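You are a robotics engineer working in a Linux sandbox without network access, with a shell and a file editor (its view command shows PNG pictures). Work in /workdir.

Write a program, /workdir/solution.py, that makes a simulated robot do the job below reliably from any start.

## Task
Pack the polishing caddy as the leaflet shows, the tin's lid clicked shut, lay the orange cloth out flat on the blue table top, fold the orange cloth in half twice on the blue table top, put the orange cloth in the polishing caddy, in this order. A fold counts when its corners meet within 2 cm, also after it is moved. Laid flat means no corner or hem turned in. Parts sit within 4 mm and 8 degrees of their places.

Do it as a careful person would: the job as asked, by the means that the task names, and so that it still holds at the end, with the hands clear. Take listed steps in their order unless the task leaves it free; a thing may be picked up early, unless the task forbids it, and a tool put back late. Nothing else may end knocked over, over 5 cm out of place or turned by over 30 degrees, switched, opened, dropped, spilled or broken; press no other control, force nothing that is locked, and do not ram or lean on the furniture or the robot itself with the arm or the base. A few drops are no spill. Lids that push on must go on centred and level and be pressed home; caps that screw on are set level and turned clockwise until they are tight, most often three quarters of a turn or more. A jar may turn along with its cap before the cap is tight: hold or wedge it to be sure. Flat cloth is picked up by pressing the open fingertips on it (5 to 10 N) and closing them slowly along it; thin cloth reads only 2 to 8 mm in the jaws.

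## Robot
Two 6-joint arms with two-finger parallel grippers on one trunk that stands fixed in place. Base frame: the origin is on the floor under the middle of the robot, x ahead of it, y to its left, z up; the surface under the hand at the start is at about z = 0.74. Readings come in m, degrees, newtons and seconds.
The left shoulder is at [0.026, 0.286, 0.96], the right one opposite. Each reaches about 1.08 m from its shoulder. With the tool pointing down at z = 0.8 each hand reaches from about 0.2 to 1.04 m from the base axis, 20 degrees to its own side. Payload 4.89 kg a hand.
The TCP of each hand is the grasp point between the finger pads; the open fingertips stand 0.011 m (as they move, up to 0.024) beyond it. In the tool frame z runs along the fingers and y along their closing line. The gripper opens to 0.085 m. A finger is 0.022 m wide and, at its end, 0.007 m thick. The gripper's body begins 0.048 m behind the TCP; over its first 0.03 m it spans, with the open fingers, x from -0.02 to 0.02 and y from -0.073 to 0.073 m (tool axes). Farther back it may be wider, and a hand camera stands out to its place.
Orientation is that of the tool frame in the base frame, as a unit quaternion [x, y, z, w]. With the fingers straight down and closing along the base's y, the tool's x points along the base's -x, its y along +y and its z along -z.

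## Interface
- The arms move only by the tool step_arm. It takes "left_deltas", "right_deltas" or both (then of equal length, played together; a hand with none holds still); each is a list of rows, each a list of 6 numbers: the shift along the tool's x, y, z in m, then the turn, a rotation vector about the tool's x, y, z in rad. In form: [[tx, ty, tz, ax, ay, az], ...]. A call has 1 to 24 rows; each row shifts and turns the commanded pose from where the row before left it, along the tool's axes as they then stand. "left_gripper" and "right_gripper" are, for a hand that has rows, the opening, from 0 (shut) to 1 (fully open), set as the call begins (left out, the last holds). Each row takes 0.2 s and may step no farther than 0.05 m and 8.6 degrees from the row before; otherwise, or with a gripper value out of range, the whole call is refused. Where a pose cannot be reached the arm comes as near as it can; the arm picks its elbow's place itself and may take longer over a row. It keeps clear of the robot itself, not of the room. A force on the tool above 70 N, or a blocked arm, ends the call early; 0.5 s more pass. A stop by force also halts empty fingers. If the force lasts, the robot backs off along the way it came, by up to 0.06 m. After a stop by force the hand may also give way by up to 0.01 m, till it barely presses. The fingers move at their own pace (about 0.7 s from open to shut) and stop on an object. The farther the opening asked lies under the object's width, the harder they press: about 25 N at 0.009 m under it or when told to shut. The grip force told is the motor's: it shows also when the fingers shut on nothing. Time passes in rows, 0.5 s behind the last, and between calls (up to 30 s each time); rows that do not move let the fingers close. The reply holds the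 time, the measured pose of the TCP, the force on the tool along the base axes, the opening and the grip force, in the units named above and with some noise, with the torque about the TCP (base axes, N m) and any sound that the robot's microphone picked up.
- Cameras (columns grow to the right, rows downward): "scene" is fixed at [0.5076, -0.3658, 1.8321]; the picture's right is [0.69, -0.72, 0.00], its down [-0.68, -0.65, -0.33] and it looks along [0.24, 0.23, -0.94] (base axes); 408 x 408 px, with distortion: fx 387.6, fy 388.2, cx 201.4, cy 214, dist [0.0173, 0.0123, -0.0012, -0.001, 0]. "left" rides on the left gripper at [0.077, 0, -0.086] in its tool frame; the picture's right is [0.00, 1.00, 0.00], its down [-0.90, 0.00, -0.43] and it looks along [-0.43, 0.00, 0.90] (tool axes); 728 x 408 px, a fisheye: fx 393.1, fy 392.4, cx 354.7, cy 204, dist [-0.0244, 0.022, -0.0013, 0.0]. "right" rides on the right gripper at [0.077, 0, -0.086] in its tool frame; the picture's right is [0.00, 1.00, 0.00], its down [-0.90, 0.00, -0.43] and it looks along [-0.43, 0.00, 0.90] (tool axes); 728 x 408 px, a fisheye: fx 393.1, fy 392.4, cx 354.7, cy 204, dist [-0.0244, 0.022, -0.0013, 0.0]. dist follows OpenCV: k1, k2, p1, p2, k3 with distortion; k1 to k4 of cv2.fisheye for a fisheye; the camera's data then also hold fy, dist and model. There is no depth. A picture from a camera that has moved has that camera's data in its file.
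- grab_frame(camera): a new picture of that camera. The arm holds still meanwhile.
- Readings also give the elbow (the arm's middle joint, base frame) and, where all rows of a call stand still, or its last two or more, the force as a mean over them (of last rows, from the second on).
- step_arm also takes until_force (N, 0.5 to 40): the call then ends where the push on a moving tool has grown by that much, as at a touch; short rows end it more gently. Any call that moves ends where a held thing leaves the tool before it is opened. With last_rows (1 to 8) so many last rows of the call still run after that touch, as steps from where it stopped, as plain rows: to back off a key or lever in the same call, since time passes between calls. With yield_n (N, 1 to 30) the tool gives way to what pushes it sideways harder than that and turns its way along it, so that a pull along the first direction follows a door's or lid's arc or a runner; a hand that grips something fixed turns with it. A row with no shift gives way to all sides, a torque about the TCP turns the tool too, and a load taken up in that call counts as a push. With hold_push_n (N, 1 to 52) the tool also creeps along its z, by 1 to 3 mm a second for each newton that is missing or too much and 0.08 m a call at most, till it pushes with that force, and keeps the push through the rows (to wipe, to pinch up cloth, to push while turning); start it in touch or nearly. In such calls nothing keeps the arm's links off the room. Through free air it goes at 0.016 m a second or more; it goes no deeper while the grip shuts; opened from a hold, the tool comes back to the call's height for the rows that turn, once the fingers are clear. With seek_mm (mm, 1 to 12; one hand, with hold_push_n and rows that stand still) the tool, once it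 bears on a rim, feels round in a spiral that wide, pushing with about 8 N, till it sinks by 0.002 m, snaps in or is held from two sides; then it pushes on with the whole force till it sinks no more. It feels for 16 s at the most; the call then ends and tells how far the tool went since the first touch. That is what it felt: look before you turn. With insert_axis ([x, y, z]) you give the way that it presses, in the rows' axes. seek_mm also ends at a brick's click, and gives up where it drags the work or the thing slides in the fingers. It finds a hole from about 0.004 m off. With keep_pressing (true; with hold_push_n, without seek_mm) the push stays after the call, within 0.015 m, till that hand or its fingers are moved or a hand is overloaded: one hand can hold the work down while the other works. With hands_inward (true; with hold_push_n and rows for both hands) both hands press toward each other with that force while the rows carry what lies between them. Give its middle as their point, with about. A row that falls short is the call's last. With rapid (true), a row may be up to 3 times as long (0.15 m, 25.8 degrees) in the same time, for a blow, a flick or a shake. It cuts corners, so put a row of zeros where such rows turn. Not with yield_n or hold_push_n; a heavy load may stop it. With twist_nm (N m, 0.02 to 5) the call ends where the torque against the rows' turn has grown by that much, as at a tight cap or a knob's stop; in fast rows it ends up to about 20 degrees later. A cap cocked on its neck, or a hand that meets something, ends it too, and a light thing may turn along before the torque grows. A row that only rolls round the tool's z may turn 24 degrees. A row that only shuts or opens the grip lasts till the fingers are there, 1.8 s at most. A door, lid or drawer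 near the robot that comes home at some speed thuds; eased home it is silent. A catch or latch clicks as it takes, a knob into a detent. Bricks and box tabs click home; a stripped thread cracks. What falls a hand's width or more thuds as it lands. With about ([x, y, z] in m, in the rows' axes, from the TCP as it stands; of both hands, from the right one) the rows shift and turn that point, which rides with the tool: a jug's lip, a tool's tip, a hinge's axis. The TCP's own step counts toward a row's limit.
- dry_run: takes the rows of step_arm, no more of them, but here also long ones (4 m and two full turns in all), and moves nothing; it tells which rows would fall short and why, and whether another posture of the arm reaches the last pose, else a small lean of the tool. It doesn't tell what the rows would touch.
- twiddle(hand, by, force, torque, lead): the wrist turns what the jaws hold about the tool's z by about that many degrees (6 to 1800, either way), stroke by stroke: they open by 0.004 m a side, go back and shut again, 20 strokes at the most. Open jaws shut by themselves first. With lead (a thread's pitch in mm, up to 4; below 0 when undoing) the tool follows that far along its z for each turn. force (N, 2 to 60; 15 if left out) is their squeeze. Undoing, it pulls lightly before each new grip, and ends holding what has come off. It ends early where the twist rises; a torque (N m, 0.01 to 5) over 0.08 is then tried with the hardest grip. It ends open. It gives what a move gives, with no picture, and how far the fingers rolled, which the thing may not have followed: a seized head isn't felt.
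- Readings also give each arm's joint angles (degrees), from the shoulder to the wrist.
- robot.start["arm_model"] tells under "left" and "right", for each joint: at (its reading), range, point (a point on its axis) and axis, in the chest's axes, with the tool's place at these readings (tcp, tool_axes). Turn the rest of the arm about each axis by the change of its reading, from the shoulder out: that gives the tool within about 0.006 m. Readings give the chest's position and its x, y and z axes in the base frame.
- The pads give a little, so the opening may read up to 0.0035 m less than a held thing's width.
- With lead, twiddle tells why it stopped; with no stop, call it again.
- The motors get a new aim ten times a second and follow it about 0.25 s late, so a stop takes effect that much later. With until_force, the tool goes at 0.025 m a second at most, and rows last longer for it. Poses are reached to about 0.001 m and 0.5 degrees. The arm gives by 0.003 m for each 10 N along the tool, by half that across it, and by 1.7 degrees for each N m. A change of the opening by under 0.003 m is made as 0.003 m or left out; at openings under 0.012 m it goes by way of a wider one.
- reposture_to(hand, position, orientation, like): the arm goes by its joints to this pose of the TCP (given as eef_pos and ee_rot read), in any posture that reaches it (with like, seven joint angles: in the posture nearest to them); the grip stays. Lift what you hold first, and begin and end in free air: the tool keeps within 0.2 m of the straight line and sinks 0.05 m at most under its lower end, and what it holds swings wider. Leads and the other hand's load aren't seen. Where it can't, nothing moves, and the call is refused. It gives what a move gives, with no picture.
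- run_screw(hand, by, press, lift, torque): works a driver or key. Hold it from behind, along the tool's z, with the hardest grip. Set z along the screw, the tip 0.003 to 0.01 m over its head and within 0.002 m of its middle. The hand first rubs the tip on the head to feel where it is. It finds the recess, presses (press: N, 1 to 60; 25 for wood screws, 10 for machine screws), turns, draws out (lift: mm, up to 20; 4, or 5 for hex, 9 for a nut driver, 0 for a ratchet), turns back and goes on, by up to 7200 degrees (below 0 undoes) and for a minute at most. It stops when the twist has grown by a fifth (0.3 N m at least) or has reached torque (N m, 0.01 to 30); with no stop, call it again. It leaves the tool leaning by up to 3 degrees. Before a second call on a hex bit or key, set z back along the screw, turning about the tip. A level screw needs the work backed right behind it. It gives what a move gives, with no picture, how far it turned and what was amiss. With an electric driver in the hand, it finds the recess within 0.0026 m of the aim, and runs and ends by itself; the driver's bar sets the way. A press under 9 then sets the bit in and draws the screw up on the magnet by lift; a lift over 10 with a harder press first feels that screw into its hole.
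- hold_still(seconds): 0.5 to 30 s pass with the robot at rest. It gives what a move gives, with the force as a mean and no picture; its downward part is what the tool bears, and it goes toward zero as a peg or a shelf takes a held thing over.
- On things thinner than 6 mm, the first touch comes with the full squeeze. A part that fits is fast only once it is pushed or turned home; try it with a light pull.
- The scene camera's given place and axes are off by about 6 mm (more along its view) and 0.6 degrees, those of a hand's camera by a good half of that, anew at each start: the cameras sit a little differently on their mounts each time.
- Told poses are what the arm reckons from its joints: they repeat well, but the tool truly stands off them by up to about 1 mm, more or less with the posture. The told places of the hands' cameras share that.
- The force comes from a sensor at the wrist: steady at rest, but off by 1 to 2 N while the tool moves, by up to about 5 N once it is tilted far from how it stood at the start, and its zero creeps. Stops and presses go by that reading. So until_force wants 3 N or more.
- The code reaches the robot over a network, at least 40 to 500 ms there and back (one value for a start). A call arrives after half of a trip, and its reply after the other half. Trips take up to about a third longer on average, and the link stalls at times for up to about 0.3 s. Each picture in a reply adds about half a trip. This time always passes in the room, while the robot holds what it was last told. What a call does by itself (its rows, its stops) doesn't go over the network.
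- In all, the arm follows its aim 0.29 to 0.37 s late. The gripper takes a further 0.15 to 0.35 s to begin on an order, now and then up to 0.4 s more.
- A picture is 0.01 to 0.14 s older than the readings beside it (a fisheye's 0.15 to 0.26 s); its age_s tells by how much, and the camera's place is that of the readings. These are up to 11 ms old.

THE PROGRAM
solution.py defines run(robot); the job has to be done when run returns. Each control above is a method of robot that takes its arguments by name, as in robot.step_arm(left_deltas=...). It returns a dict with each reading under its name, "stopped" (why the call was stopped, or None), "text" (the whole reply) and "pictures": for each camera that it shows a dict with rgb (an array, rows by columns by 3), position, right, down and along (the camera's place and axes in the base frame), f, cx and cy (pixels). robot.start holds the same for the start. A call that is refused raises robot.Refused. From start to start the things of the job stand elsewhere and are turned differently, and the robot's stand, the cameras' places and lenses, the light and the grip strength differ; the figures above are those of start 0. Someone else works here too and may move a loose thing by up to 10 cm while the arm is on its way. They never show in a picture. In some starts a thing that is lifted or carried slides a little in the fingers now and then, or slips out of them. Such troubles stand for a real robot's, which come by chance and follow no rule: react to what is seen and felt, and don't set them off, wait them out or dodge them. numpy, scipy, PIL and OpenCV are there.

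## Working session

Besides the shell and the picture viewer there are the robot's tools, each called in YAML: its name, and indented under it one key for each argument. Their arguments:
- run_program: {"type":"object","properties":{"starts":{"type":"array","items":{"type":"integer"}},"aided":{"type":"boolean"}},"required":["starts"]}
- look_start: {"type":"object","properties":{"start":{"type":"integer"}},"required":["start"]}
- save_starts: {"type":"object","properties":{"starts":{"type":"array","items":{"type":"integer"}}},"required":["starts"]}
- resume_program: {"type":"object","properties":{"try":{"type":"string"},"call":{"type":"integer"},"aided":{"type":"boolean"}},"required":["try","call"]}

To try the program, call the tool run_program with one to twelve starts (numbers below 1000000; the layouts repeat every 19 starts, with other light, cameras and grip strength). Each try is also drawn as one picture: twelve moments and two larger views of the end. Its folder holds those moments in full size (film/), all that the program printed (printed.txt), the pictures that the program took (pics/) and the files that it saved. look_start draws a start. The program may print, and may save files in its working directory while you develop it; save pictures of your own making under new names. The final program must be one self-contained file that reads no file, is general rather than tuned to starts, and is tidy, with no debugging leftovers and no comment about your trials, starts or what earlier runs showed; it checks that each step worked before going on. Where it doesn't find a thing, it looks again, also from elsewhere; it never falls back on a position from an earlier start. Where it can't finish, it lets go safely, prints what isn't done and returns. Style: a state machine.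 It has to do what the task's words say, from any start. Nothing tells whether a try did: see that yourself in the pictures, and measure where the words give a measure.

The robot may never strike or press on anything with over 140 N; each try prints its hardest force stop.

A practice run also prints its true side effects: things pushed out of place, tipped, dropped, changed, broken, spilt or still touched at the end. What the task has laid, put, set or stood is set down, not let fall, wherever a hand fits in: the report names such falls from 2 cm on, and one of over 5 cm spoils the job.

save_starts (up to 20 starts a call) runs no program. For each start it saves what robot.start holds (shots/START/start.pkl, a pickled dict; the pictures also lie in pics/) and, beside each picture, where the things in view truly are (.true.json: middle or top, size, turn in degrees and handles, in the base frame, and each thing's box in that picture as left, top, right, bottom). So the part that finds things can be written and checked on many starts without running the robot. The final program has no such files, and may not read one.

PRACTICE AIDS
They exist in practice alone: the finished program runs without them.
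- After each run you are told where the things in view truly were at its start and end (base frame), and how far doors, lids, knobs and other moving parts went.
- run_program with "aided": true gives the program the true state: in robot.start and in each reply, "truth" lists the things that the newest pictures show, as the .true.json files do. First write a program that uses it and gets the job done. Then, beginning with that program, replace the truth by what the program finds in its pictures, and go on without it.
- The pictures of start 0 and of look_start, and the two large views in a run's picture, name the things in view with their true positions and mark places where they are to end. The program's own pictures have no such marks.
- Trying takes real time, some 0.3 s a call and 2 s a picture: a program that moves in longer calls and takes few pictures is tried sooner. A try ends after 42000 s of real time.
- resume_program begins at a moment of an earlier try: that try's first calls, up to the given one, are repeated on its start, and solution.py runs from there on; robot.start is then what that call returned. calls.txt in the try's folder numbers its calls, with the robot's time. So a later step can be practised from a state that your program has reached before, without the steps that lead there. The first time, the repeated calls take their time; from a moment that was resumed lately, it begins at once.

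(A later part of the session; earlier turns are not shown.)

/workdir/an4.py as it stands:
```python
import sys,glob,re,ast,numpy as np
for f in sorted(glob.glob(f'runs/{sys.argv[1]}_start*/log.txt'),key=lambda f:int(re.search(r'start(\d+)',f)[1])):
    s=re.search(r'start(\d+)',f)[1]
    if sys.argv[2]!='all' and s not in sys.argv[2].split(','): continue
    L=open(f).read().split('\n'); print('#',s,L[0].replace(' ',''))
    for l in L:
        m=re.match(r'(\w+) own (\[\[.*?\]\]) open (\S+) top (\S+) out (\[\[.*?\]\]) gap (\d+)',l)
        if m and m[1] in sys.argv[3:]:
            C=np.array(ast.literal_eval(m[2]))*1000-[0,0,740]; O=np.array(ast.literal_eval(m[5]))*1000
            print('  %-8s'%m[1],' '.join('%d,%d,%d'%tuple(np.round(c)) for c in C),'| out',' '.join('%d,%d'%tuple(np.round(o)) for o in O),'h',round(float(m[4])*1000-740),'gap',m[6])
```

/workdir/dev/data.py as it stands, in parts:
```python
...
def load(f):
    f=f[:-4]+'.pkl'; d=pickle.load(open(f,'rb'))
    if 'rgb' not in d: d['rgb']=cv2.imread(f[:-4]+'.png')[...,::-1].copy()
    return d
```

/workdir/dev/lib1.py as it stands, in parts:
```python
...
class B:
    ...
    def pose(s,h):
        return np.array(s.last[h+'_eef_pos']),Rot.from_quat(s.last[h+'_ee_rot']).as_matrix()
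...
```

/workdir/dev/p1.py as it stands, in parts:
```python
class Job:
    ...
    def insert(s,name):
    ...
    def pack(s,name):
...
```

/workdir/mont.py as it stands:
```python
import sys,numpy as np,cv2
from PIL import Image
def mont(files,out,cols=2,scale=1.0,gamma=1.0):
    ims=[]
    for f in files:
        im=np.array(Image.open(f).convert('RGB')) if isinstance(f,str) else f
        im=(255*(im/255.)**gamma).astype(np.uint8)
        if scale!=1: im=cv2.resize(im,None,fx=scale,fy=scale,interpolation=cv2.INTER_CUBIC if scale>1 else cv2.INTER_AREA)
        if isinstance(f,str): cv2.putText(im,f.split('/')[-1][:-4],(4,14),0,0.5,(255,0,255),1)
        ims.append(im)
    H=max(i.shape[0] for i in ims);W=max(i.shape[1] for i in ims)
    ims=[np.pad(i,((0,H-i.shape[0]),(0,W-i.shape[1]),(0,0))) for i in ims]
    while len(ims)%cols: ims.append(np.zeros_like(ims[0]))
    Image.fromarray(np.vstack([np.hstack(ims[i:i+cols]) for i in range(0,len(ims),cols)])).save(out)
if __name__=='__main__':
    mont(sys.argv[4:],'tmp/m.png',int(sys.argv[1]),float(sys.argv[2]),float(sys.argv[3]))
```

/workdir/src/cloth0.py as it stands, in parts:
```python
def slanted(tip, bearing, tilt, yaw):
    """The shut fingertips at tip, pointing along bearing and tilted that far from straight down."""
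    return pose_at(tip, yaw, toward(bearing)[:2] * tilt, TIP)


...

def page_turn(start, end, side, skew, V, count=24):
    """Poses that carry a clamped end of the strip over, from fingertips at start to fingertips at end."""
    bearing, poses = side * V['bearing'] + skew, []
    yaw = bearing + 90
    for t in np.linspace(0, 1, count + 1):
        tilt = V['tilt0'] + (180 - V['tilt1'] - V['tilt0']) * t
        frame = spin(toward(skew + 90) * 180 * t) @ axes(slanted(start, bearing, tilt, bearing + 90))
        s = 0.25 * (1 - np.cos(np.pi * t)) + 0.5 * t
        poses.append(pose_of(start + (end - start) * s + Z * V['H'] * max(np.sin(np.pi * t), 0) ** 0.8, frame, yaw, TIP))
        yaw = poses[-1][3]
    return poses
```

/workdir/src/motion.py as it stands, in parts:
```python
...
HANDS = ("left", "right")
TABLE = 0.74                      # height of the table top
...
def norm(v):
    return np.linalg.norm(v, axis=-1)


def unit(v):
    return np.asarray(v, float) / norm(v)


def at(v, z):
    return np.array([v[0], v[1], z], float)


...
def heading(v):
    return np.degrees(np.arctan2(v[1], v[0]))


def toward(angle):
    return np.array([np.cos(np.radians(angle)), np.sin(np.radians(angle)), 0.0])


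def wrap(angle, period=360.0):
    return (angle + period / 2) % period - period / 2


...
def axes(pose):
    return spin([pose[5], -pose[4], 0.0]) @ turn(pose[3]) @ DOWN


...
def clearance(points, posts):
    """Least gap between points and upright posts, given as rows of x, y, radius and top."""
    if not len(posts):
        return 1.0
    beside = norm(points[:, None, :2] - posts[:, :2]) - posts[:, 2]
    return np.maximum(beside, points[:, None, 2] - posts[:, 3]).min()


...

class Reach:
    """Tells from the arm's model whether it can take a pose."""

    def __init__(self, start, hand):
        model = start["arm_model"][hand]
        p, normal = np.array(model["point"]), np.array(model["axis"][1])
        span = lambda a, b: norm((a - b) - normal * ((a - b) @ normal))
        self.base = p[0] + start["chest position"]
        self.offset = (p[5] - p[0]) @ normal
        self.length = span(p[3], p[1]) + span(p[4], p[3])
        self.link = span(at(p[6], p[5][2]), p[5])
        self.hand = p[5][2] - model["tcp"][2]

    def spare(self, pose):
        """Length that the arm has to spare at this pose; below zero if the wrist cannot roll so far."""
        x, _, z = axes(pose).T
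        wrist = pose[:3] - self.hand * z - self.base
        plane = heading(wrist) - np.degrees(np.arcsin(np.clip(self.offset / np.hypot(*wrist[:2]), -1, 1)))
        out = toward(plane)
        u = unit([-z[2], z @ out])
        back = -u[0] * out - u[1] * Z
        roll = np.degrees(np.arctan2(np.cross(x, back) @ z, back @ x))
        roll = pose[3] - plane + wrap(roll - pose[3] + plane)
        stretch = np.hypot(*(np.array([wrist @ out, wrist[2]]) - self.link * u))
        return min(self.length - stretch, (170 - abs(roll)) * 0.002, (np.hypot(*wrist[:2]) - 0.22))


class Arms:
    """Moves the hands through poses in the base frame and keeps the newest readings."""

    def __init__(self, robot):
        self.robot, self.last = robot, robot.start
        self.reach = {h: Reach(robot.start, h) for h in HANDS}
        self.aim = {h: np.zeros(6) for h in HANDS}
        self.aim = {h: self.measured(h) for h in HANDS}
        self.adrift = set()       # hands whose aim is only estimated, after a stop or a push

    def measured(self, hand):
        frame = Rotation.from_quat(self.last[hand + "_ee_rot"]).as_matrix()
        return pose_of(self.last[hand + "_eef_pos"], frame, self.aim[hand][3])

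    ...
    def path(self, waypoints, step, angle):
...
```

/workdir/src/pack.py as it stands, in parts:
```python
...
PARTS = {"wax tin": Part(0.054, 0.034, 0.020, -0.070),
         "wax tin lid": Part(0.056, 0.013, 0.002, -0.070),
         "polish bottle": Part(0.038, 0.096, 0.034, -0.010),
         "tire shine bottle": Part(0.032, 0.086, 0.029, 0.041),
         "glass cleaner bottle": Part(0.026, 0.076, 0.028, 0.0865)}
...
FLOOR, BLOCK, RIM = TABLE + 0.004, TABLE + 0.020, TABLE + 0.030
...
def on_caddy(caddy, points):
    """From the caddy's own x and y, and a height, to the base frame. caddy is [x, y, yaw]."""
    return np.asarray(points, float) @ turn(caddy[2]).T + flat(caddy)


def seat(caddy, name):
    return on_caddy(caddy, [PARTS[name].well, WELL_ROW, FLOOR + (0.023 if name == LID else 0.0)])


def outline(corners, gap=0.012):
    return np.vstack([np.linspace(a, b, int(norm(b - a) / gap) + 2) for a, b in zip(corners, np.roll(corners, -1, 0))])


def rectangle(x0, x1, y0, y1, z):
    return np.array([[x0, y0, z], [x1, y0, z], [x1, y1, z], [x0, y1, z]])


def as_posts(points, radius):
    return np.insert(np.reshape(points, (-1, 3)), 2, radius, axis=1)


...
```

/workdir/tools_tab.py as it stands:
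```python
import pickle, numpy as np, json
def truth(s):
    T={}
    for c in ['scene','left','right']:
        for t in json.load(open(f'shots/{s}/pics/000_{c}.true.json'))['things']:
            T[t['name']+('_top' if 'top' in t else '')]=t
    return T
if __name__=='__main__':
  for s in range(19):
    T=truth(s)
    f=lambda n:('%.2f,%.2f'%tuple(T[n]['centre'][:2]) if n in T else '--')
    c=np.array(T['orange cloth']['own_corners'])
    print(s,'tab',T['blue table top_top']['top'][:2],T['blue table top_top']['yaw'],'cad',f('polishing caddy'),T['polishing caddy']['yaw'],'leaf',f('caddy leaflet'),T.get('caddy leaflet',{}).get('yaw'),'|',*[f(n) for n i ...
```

View /workdir/tmp/m.png

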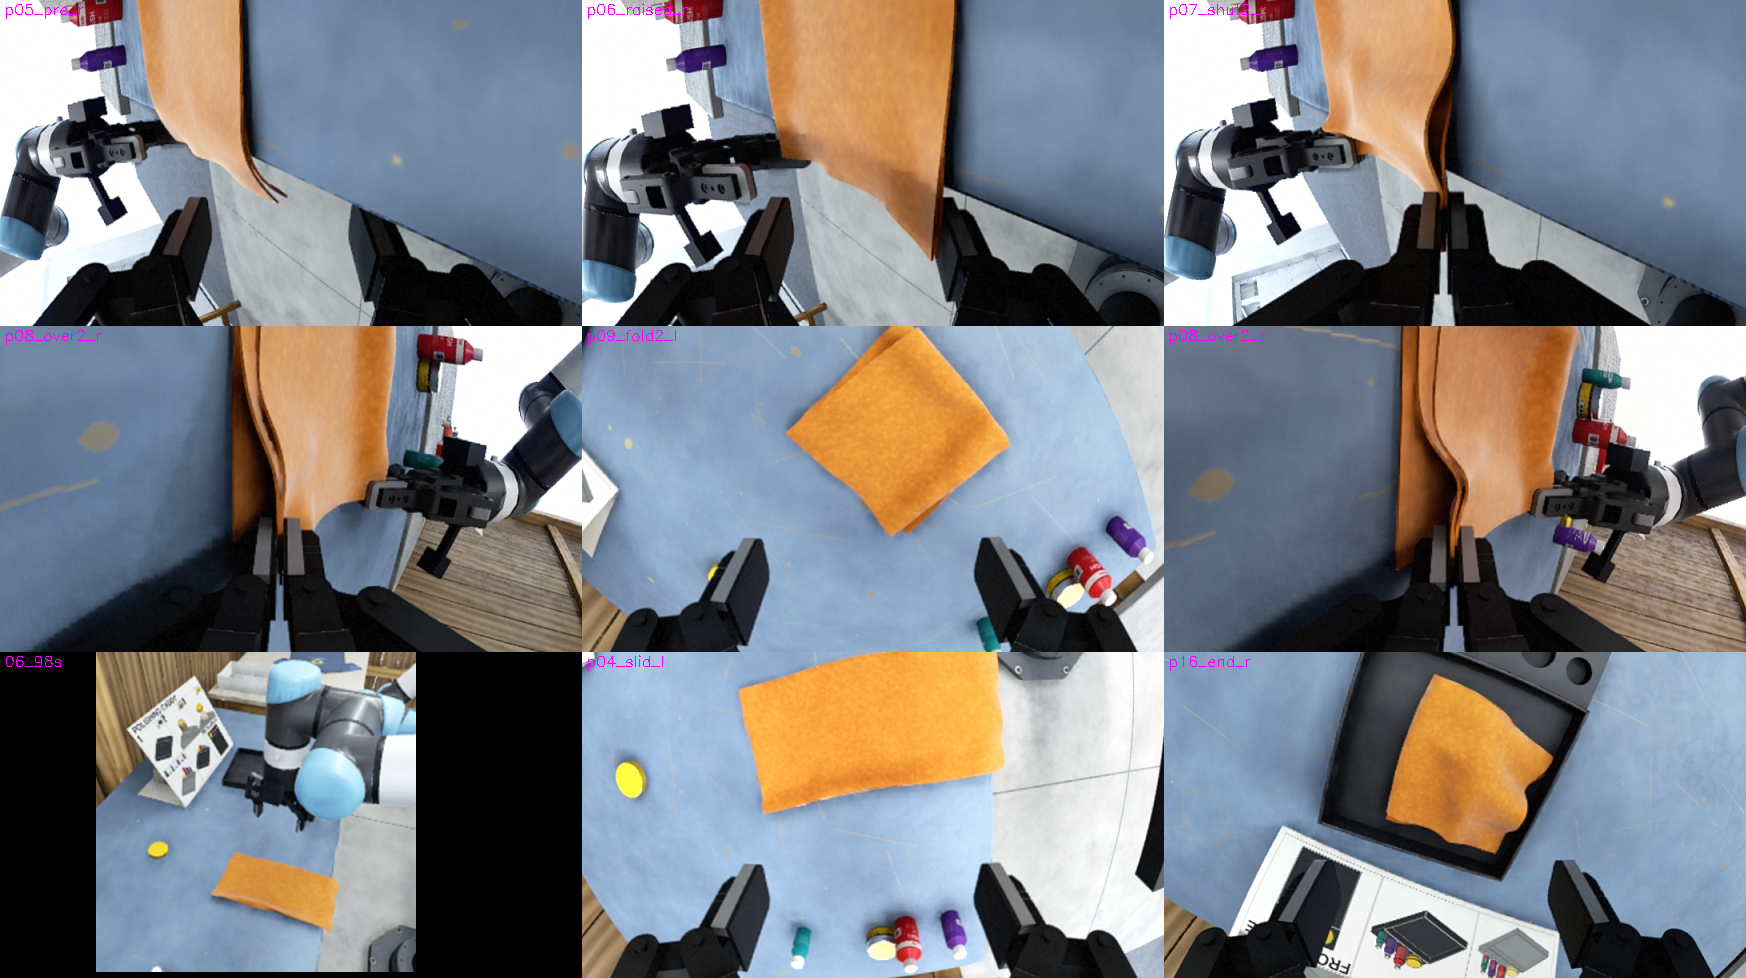

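```bash
cd /workdir; python3 an4.py 020 7,8,4,2,5,14 slid pre raised shut2 open2 out2 2>&1 | cut -c1-150 | awk '/^#/{n=0} {n++; if(n<=7) print}'; grep -h "^hem" runs/020_start{7,8,4,2,5,14}/log.txt; grep -h "clamp" runs/020_start7/log.txt | cut -c1-200 | head -9
```

```text
# 2 5{'dr':-0.002,'dl':-0.001,'lay':30,'f1':4,'at':0.12,'over':0.028,'bearing':84,'tilt0':55,'tilt1':57,'H':0.07,'depth':0.022,'ex':-0.003,'ey':0.003,
  slid     288,249,-18 286,249,-18 593,244,13 593,253,1 | out 285,401 286,249 593,244 605,401 h 16 gap 308
  pre      288,249,-18 286,249,-18 593,244,13 593,253,1 | out 285,401 286,249 593,244 605,401 h 16 gap 308
  raised   289,267,8 286,261,4 593,244,13 593,253,1 | out 285,401 295,252 593,244 605,401 h 17 gap 307
  shut2    285,263,4 290,260,6 587,246,13 587,255,1 | out 285,399 278,265 587,246 599,404 h 18 gap 302
  open2    593,267,20 588,265,28 591,234,11 590,242,1 | out 440,262 591,234 632,390 475,419 h 32 gap 35
  out2     594,261,7 591,253,13 592,234,5 591,241,1 | out 440,262 592,234 632,391 476,419 h 28 gap 27
# 4 8{'dr':-0.002,'dl':-0.005,'lay':45,'f1':4,'at':0.15,'over':0.024,'bearing':84,'tilt0':55,'tilt1':57,'H':0.1,'depth':0.022,'ex':-0.003,'ey':0.003,'
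  slid     291,248,-14 287,248,-11 600,244,3 599,252,1 | out 288,401 287,248 600,244 607,404 h 16 gap 313
  pre      291,248,-14 287,248,-11 600,244,3 599,252,1 | out 288,401 287,248 600,244 607,404 h 16 gap 313
  raised   286,252,9 283,250,12 600,244,3 599,252,1 | out 289,400 283,250 600,244 607,404 h 16 gap 317
  shut2    285,254,11 282,252,15 593,250,3 591,258,1 | out 288,398 282,252 593,250 595,411 h 18 gap 311
  open2    592,252,31 590,249,32 593,246,3 591,254,1 | out 440,252 593,246 609,407 460,404 h 34 gap 31
  out2     595,245,6 596,241,5 593,246,3 592,254,1 | out 440,252 596,241 609,407 460,404 h 34 gap 14
# 5 9{'dr':-0.005,'dl':-0.001,'lay':45,'f1':4,'at':0.12,'over':0.028,'bearing':84,'tilt0':55,'tilt1':57,'H':0.07,'depth':0.022,'ex':-0.003,'ey':0.003,
  slid     343,198,-25 339,199,-11 651,197,7 639,191,10 | out 339,199 651,197 658,345 343,354 h 15 gap 312
  pre      343,198,-25 339,199,-11 651,197,7 639,191,10 | out 339,199 651,197 658,345 343,354 h 15 gap 312
  raised   348,217,-1 336,204,18 651,197,7 639,191,10 | out 336,204 651,197 658,345 339,354 h 21 gap 315
  shut2    335,219,2 338,196,18 645,202,7 634,195,9 | out 335,344 338,196 645,202 648,350 h 24 gap 310
  open2    643,214,40 624,196,36 645,199,6 633,193,9 | out 495,202 645,199 657,349 506,361 h 40 gap 38
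  out2     668,222,16 658,214,4 665,229,2 654,219,2 | out 505,370 515,211 668,222 655,379 h 22 gap 20
# 7 0{'dr':-0.005,'dl':-0.005,'lay':30,'f1':4,'at':0.15,'over':0.024,'bearing':84,'tilt0':55,'tilt1':57,'H':0.1,'depth':0.022,'ex':-0.003,'ey':0.003,'
  slid     492,126,-12 488,129,-9 800,125,3 801,137,2 | out 492,284 492,126 800,125 809,283 h 16 gap 313
  pre      492,126,-12 488,129,-9 800,125,3 801,137,2 | out 492,284 492,126 800,125 809,283 h 16 gap 313
  raised   487,128,9 485,130,9 800,125,3 801,137,2 | out 490,282 485,130 800,125 809,283 h 16 gap 316
  shut2    483,134,10 480,137,9 787,135,3 787,146,2 | out 489,281 483,134 787,135 790,293 h 21 gap 307
  open2    801,132,29 799,134,26 790,133,3 791,145,2 | out 652,289 650,128 801,132 796,292 h 29 gap 31
  out2     805,128,2 804,131,1 790,133,2 791,145,1 | out 652,289 650,128 805,128 809,283 h 22 gap 22
# 8 1{'dr':-0.005,'dl':-0.001,'lay':30,'f1':4,'at':0.12,'over':0.028,'bearing':84,'tilt0':55,'tilt1':57,'H':0.1,'depth':0.022,'ex':-0.003,'ey':0.003,'
  slid     490,131,-22 489,134,-21 793,123,1 796,139,1 | out 492,287 490,131 793,123 804,281 h 17 gap 307
  pre      490,131,-22 489,134,-21 793,123,1 796,139,1 | out 492,287 490,131 793,123 804,281 h 17 gap 307
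  raised   489,149,0 489,147,0 793,123,1 796,139,1 | out 493,284 494,135 793,123 804,281 h 23 gap 307
  shut2    483,149,1 490,146,1 792,123,1 795,139,1 | out 478,149 792,123 804,281 486,283 h 17 gap 312
  open2    786,144,23 781,140,31 794,121,1 795,135,1 | out 637,140 794,121 821,280 664,292 h 31 gap 37
  out2     789,139,8 787,132,12 795,123,2 795,135,1 | out 637,140 795,123 821,281 664,292 h 31 gap 18
# 14 4{'dr':-0.005,'dl':-0.005,'lay':30,'f1':4,'at':0.15,'over':0.024,'bearing':84,'tilt0':55,'tilt1':57,'H':0.07,'depth':0.022,'ex':-0.003,'ey':0.003
  slid     442,129,-13 437,129,-9 749,125,2 748,136,1 | out 438,283 437,129 749,125 759,282 h 16 gap 312
  pre      442,129,-13 437,129,-9 749,125,2 748,136,1 | out 438,283 437,129 749,125 759,282 h 16 gap 312
  raised   437,133,8 434,131,11 749,125,2 748,136,1 | out 439,282 434,131 749,125 759,282 h 16 gap 315
  shut2    425,144,2 419,142,5 732,126,2 732,137,1 | out 438,282 419,142 732,126 741,283 h 23 gap 313
  open2    754,142,24 755,140,23 733,123,2 733,134,1 | out 593,132 755,140 757,283 613,290 h 33 gap 35
  out2     756,138,3 759,137,1 733,123,3 733,134,1 | out 613,290 593,132 759,137 759,289 h 33 gap 29
hem right [0.0095, 0.018, 0.737]
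hem left [0.0015, -0.018, 0.737]
hem right [0.0144, 0.018, 0.737]
hem left [0.0055, -0.018, 0.737]
hem right [0.0135, 0.018, 0.737]
hem left [0.0015, -0.018, 0.737]
hem right [0.0175, 0.018, 0.737]
hem left [0.0045, -0.018, 0.737]
hem right [0.0178, 0.018, 0.737]
hem left [0.0024, -0.018, 0.737]
hem right [0.0125, 0.018, 0.737]
hem left [0.0015, -0.018, 0.737]
#44 t101.9 clamp._go 15 {'right_gripper': 0.68, 'left_gripper': 0.68} l [0.4871, 0.3099, 0.7502] F[-0.8, -0.4, -0.5] w0.0581 r [0.4885, 0.1, 0.75] F[2.0, 2.8, 1.4] w0.0581
#46 t103.6 clamp._go 4 {} l [0.492, 0.2648, 0.751] F[-0.7, 0.1, -0.3] w0.0581 r [0.4942, 0.1444, 0.7505] F[1.7, 2.8, 1.0] w0.0581
#47 t104.9 clamp._go 3 {} l [0.4919, 0.2651, 0.7719] F[-0.7, 0.3, -0.8] w0.0581 r [0.4946, 0.1442, 0.7716] F[2.1, 2.3, 0.8] w0.0581
#49 t106.6 clamp._go 1 {'right_gripper': 0.49, 'left_gripper': 0.49} l [0.4917, 0.2723, 0.7674] F[-0.8, -0.2, -0.6] w0.042 r [0.4939, 0.1378, 0.7671] F[1.6, 3.2, 1.1] w0.042
#50 t108.1 clamp._go 1 {'right_gripper': 0.31, 'left_gripper': 0.31} l [0.491, 0.2777, 0.762] F[-0.3, -0.3, -0.4] w0.0259 r [0.493, 0.1321, 0.7617] F[1.3, 2.2, 1.5] w0.0259
#51 t109.6 clamp._go 1 {'right_gripper': 0.15, 'left_gripper': 0.15} l [0.4906, 0.2821, 0.7568] F[-2.0, 0.0, -0.2] w0.0132 r [0.4926, 0.1274, 0.7569] F[1.7, 2.2, 0.7] w0.0132
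#52 t111.1 clamp._go 1 {'right_gripper': 0.0, 'left_gripper': 0.0} l [0.4897, 0.2848, 0.7526] F[-0.8, -1.3, -0.1] w0.0024 r [0.4917, 0.126, 0.7552] F[1.3, 5.6, 7.8] w0.0024
#53 t112.2 fold2.clamp 2 {} l [0.4897, 0.2848, 0.7526] F[-0.9, -1.8, -0.2] w0.0024 r [0.4917, 0.126, 0.7552] F[1.3, 5.6, 7.8] w0.0024
#75 t153.2 clamp._go 6 {'right_gripper': 0.73} r [0.4888, 0.1662, 0.7505] F[1.6, 2.3, 1.7] w0.0624
```

```bash
cd /workdir; python3 - <<'E'
import re
s=open('src/motion.py').read()
a=s.index('class Reach:'); b=s.index('class Arms:')
s=s[:a]+'''class Reach:
    """Tells from the arm's model whether it can take a pose, and where its wrist then is."""

    def __init__(self, start, hand):
        model = start["arm_model"][hand]
        p, normal = np.array(model["point"]), np.array(model["axis"][1])
        span = lambda a, b: norm((a - b) - normal * ((a - b) @ normal))
        self.base = p[0] + start["chest position"]
        self.offset, self.forearm_offset = (p[5] - p[0]) @ normal, (p[4] - p[0]) @ normal
        self.length = span(p[3], p[1]) + span(p[4], p[3])
        self.link = span(at(p[6], p[5][2]), p[5])
        self.hand = p[5][2] - model["tcp"][2]

    def posture(self, pose):
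        """The wrist seen from the shoulder, the heading of the arm's plane and the way of the wrist's link."""
        z = axes(pose)[:, 2]
        wrist = pose[:3] - self.hand * z - self.base
        plane = heading(wrist) - np.degrees(np.arcsin(np.clip(self.offset / np.hypot(*wrist[:2]), -1, 1)))
        return wrist, plane, unit(-z[2] * toward(plane) + (z @ toward(plane)) * Z)

    def spare(self, pose):
        """Length that the arm has to spare at this pose; below zero if the wrist cannot roll so far."""
        x, _, z = axes(pose).T
        wrist, plane, link = self.posture(pose)
        roll = np.degrees(np.arctan2(np.cross(link, x) @ z, -link @ x))
        roll = pose[3] - plane + wrap(roll - pose[3] + plane)
        end = wrist - self.link * link
        stretch = np.hypot(end @ toward(plane), end[2])
        return min(self.length - stretch, (170 - abs(roll)) * 0.002, np.hypot(*wrist[:2]) - 0.22)

    def wrist_points(self, pose):
        """Points on the underside of the wrist's housings, which hang low when the hand is slanted."""
        wrist, plane, link = self.posture(pose)
        side = toward(plane + 90) * (self.forearm_offset - self.offset)
        end = wrist + self.base - self.link * link
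        middles = np.array([end + side * k for k in (1.3, 0.9, 0.45, 0.0)] + [end + link * self.link * k for k in (0.6, 1.2)])
        shell = [-Z] + [toward(a) * r - Z * np.sqrt(1 - r * r) for a in range(0, 360, 60) for r in (0.7, 1.0)]
        return (middles[:, None] + 0.05 * np.array(shell)).reshape(-1, 3)


'''+s[b:]
open('src/motion.py','w').write(s)
s=open('src/cloth0.py').read()
s=s[:s.index('def page_turn')]+'''def page_turn(start, end, side, skew, V, count=24):
    """Poses that carry a clamped end of the strip over, from fingertips at start to fingertips at end."""
    poses = []
    for t in np.linspace(0, 1, count + 1):
        arc = max(np.sin(np.pi * t), 0)
        bearing = side * (V['bearing'] + (180 - 2 * V['bearing']) * t) + 2 * skew * t
        tilt = V['tilt0'] + (V['tilt1'] - V['tilt0']) * t + V['mid'] * arc ** 2
        tip = start + (end - start) * (0.25 * (1 - np.cos(np.pi * t)) + 0.5 * t) + Z * V['H'] * arc ** 0.8
        poses.append(slanted(tip, bearing, tilt, bearing + 90 - side * 180 * t))
    return poses
'''
open('src/cloth0.py','w').write(s)
E
cat > tmp/f2.py <<'E'
import sys,pickle; sys.path.insert(0,'.')
from tools_tab import truth
exec(open('src/motion.py').read()+open('src/pack.py').read()+open('src/cloth0.py').read())
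np.set_printoptions(suppress=True,precision=3,linewidth=200)
for s in range(19):
    st=pickle.load(open(f'shots/{s}/start.pkl','rb')); T=truth(s); R={h:Reach(st,h) for h in HANDS}
    e=[v for k,v in T.items() if 'top' in v and 'blue' in k][0]['top'][0]-.4; K=T['polishing caddy']; c=np.array([*K['centre'][:2],K['yaw']]); lane=max(0.13,0.56-e)
    posts=np.vstack([[[*seat(c,n)[:2],q.width/2,FLOOR+q.height] for n,q in PARTS.items()],as_posts(outline(on_caddy(c,rectangle(-.11,.11,-.14,.14,RIM))),.002)])
    out=[]
    for mid,H,t1 in((0,.1,55),(12,.11,52),(0,.1,48)):
        V=dict(bearing=84,tilt0=55,tilt1=t1,mid=mid,H=H)
        P=page_turn(np.array([e-.0175,lane+.018,.744]),np.array([e+.29,lane+.018,.756]),1,0,V); L=page_turn(np.array([e-.0175,lane+.138,.744]),np.array([e+.29,lane+.138,.756]),-1,0,V)
        out.append(np.array([min(clearance(R['right'].wrist_points(p),posts) for p in P),min(R['right'].wrist_points(p)[:,2].min() for p in P)-TABLE,min(R['right'].spare(p) for p in P),min(R['left'].spare(p) for p in L)]))
    print(s,round(e,2),c,'bottle ymax',posts[2:5,1].max().round(2),*out)
print([p[3].round() for p in P[::6]],[p[3].round() for p in L[::6]])
E
python3 tmp/f2.py
```

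```text
0 0.51 [ 0.774 -0.425 73.   ] bottle ymax -0.31 [0.048 0.046 0.075 0.047] [0.054 0.046 0.075 0.042] [0.062 0.046 0.075 0.036]
1 0.46 [ 0.699 -0.376  5.   ] bottle ymax -0.26 [0.004 0.043 0.081 0.05 ] [0.016 0.043 0.081 0.045] [0.032 0.043 0.081 0.038]
2 0.31 [ 0.623 -0.321 49.   ] bottle ymax -0.19 [0.01  0.03  0.119 0.06 ] [0.018 0.03  0.119 0.06 ] [0.036 0.03  0.119 0.06 ]
3 0.36 [  0.593  -0.405 -18.   ] bottle ymax -0.3 [0.053 0.034 0.106 0.072] [0.056 0.034 0.106 0.067] [0.072 0.034 0.106 0.06 ]
4 0.31 [  0.63   -0.284 142.   ] bottle ymax -0.31 [0.04  0.03  0.119 0.06 ] [0.054 0.03  0.119 0.06 ] [0.072 0.03  0.119 0.06 ]
5 0.36 [  0.564  -0.453 170.   ] bottle ymax -0.54 [0.098 0.034 0.106 0.072] [0.083 0.034 0.106 0.067] [0.101 0.034 0.106 0.06 ]
6 0.31 [  0.648  -0.296 157.   ] bottle ymax -0.36 [0.039 0.03  0.119 0.06 ] [0.054 0.03  0.119 0.06 ] [0.072 0.03  0.119 0.06 ]
7 0.51 [ 0.816 -0.272 93.   ] bottle ymax -0.19 [0.02  0.046 0.075 0.047] [0.027 0.046 0.075 0.042] [0.038 0.046 0.075 0.036]
8 0.51 [ 0.796 -0.262  1.   ] bottle ymax -0.16 [0.01  0.046 0.075 0.047] [0.022 0.046 0.075 0.042] [0.024 0.046 0.075 0.036]
9 0.36 [   0.6     -0.446 -173.   ] bottle ymax -0.55 [0.076 0.034 0.106 0.072] [0.083 0.034 0.106 0.067] [0.094 0.034 0.106 0.06 ]
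10 0.46 [  0.772  -0.531 123.   ] bottle ymax -0.52 [0.109 0.044 0.081 0.05 ] [0.115 0.044 0.081 0.045] [0.124 0.044 0.081 0.038]
11 0.51 [ 0.805 -0.268 99.   ] bottle ymax -0.2 [0.028 0.046 0.075 0.047] [0.033 0.046 0.075 0.042] [0.043 0.046 0.075 0.036]
12 0.41 [  0.69   -0.299 -76.   ] bottle ymax -0.26 [0.041 0.039 0.091 0.058] [0.051 0.039 0.091 0.052] [0.062 0.039 0.091 0.045]
13 0.46 [ 0.763 -0.334 -9.   ] bottle ymax -0.23 [0.008 0.044 0.081 0.05 ] [0.02  0.044 0.081 0.045] [0.023 0.044 0.081 0.038]
14 0.46 [  0.635  -0.522 -17.   ] bottle ymax -0.42 [0.1   0.044 0.081 0.05 ] [0.084 0.044 0.081 0.045] [0.11  0.044 0.081 0.038]
15 0.41 [  0.714  -0.299 -33.   ] bottle ymax -0.21 [0.033 0.039 0.091 0.058] [0.028 0.039 0.091 0.052] [0.032 0.039 0.091 0.045]
16 0.46 [ 0.789 -0.351 21.   ] bottle ymax -0.22 [-0.004  0.044  0.081  0.05 ] [0.006 0.044 0.081 0.045] [0.022 0.044 0.081 0.038]
17 0.41 [  0.699  -0.494 166.   ] bottle ymax -0.58 [0.072 0.039 0.091 0.058] [0.085 0.039 0.091 0.052] [0.102 0.039 0.091 0.045]
18 0.41 [  0.67  -0.4  -25.  ] bottle ymax -0.3 [0.015 0.039 0.091 0.058] [0.022 0.039 0.091 0.052] [0.034 0.039 0.091 0.045]
[np.float64(174.0), np.float64(132.0), np.float64(90.0), np.float64(48.0), np.float64(6.0)] [np.float64(6.0), np.float64(48.0), np.float64(90.0), np.float64(132.0), np.float64(174.0)]
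```

```bash
cd /workdir; python3 mont.py 3 0.8 0.8 runs/020_start{4,8}/p*_end_r.png runs/020_start7/p*twisted*.png runs/020_start{4,8}/p*_fold2_l.png runs/020_start7/p*shut3*.png runs/020_start7/film/{09,10,11}*.png;  python3 an4.py 020 7,8,4 up3 hang3 over3 open3 end | cut -c1-150; grep -h "option\|tray" runs/020_start{7,8,4}/log.txt
```

```text
# 4 8{'dr':-0.002,'dl':-0.005,'lay':45,'f1':4,'at':0.15,'over':0.024,'bearing':84,'tilt0':55,'tilt1':57,'H':0.1,'depth':0.022,'ex':-0.003,'ey':0.003,'
  up3      396,359,281 393,357,282 398,359,277 405,360,273 | out 358,394 403,272 495,365 449,409 h 282 gap 15
  hang3    668,-362,260 668,-359,260 668,-364,255 667,-368,252 | out 581,-394 703,-434 718,-344 582,-345 h 260 gap 12
  over3    644,-143,42 644,-140,43 643,-145,38 642,-150,36 | out 553,-246 647,-344 734,-209 644,-140 h 46 gap 12
  open3    648,-141,49 649,-140,47 648,-146,42 644,-152,38 | out 555,-246 648,-344 734,-209 649,-140 h 51 gap 16
  end      639,-138,8 641,-137,7 642,-141,6 638,-147,5 | out 553,-247 648,-344 734,-209 641,-137 h 38 gap 10
# 7 0{'dr':-0.005,'dl':-0.005,'lay':30,'f1':4,'at':0.15,'over':0.024,'bearing':84,'tilt0':55,'tilt1':57,'H':0.1,'depth':0.022,'ex':-0.003,'ey':0.003,'
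  up3      611,234,288 614,233,286 620,243,276 630,239,275 | out 595,178 644,154 724,234 610,316 h 288 gap 23
  hang3    780,-344,268 778,-345,265 777,-357,255 771,-357,254 | out 690,-363 728,-419 824,-413 769,-282 h 268 gap 21
  over3    934,-180,50 931,-181,48 928,-192,37 922,-192,39 | out 802,-169 773,-315 932,-304 934,-180 h 59 gap 20
  open3    940,-182,49 935,-181,45 931,-195,39 923,-195,40 | out 773,-315 932,-305 940,-182 801,-170 h 57 gap 23
  end      929,-171,6 926,-170,5 923,-185,5 914,-182,5 | out 799,-169 773,-315 932,-305 929,-171 h 41 gap 18
# 8 1{'dr':-0.005,'dl':-0.001,'lay':30,'f1':4,'at':0.12,'over':0.028,'bearing':84,'tilt0':55,'tilt1':57,'H':0.1,'depth':0.022,'ex':-0.003,'ey':0.003,'
  up3      631,250,279 627,249,280 620,249,281 630,244,281 | out 598,178 723,200 722,232 624,321 h 285 gap 11
  hang3    880,-382,262 878,-380,263 873,-375,264 875,-385,264 | out 808,-395 900,-485 925,-463 934,-331 h 267 gap 10
  over3    722,-223,44 719,-221,44 714,-216,44 717,-226,47 | out 703,-346 819,-392 838,-241 714,-216 h 63 gap 10
  open3    729,-213,50 728,-215,53 719,-211,49 722,-223,52 | out 703,-347 819,-391 840,-241 719,-211 h 61 gap 12
  end      710,-221,10 704,-225,10 700,-217,5 698,-231,5 | out 699,-361 818,-391 840,-241 700,-217 h 38 gap 16
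option 135.7215 -150.4809 90 55 40 0.0488 0.0621
option 135.7215 -150.4809 90 55 40 0.0488 0.0621
tray [[0.104, 0.05, 0.002], [-0.041, 0.083, 0.01], [-0.039, -0.076, 0.01], [0.095, -0.08, 0.002]]
option 8.895 -48.895 -90 55 40 0.2064 0.0252
option 8.895 -48.895 -90 55 40 0.2064 0.0252
tray [[-0.099, -0.059, 0.001], [0.02, -0.091, 0.011], [0.044, 0.058, 0.001], [-0.095, 0.085, 0.001]]
option 81.9688 -118.0713 -90 55 40 0.0562 0.0735
option 81.9688 -118.0713 -90 55 40 0.0562 0.0735
tray [[0.083, 0.056, 0.001], [-0.051, 0.074, 0.016], [-0.036, -0.085, 0.001], [0.082, -0.085, 0.003]]
```

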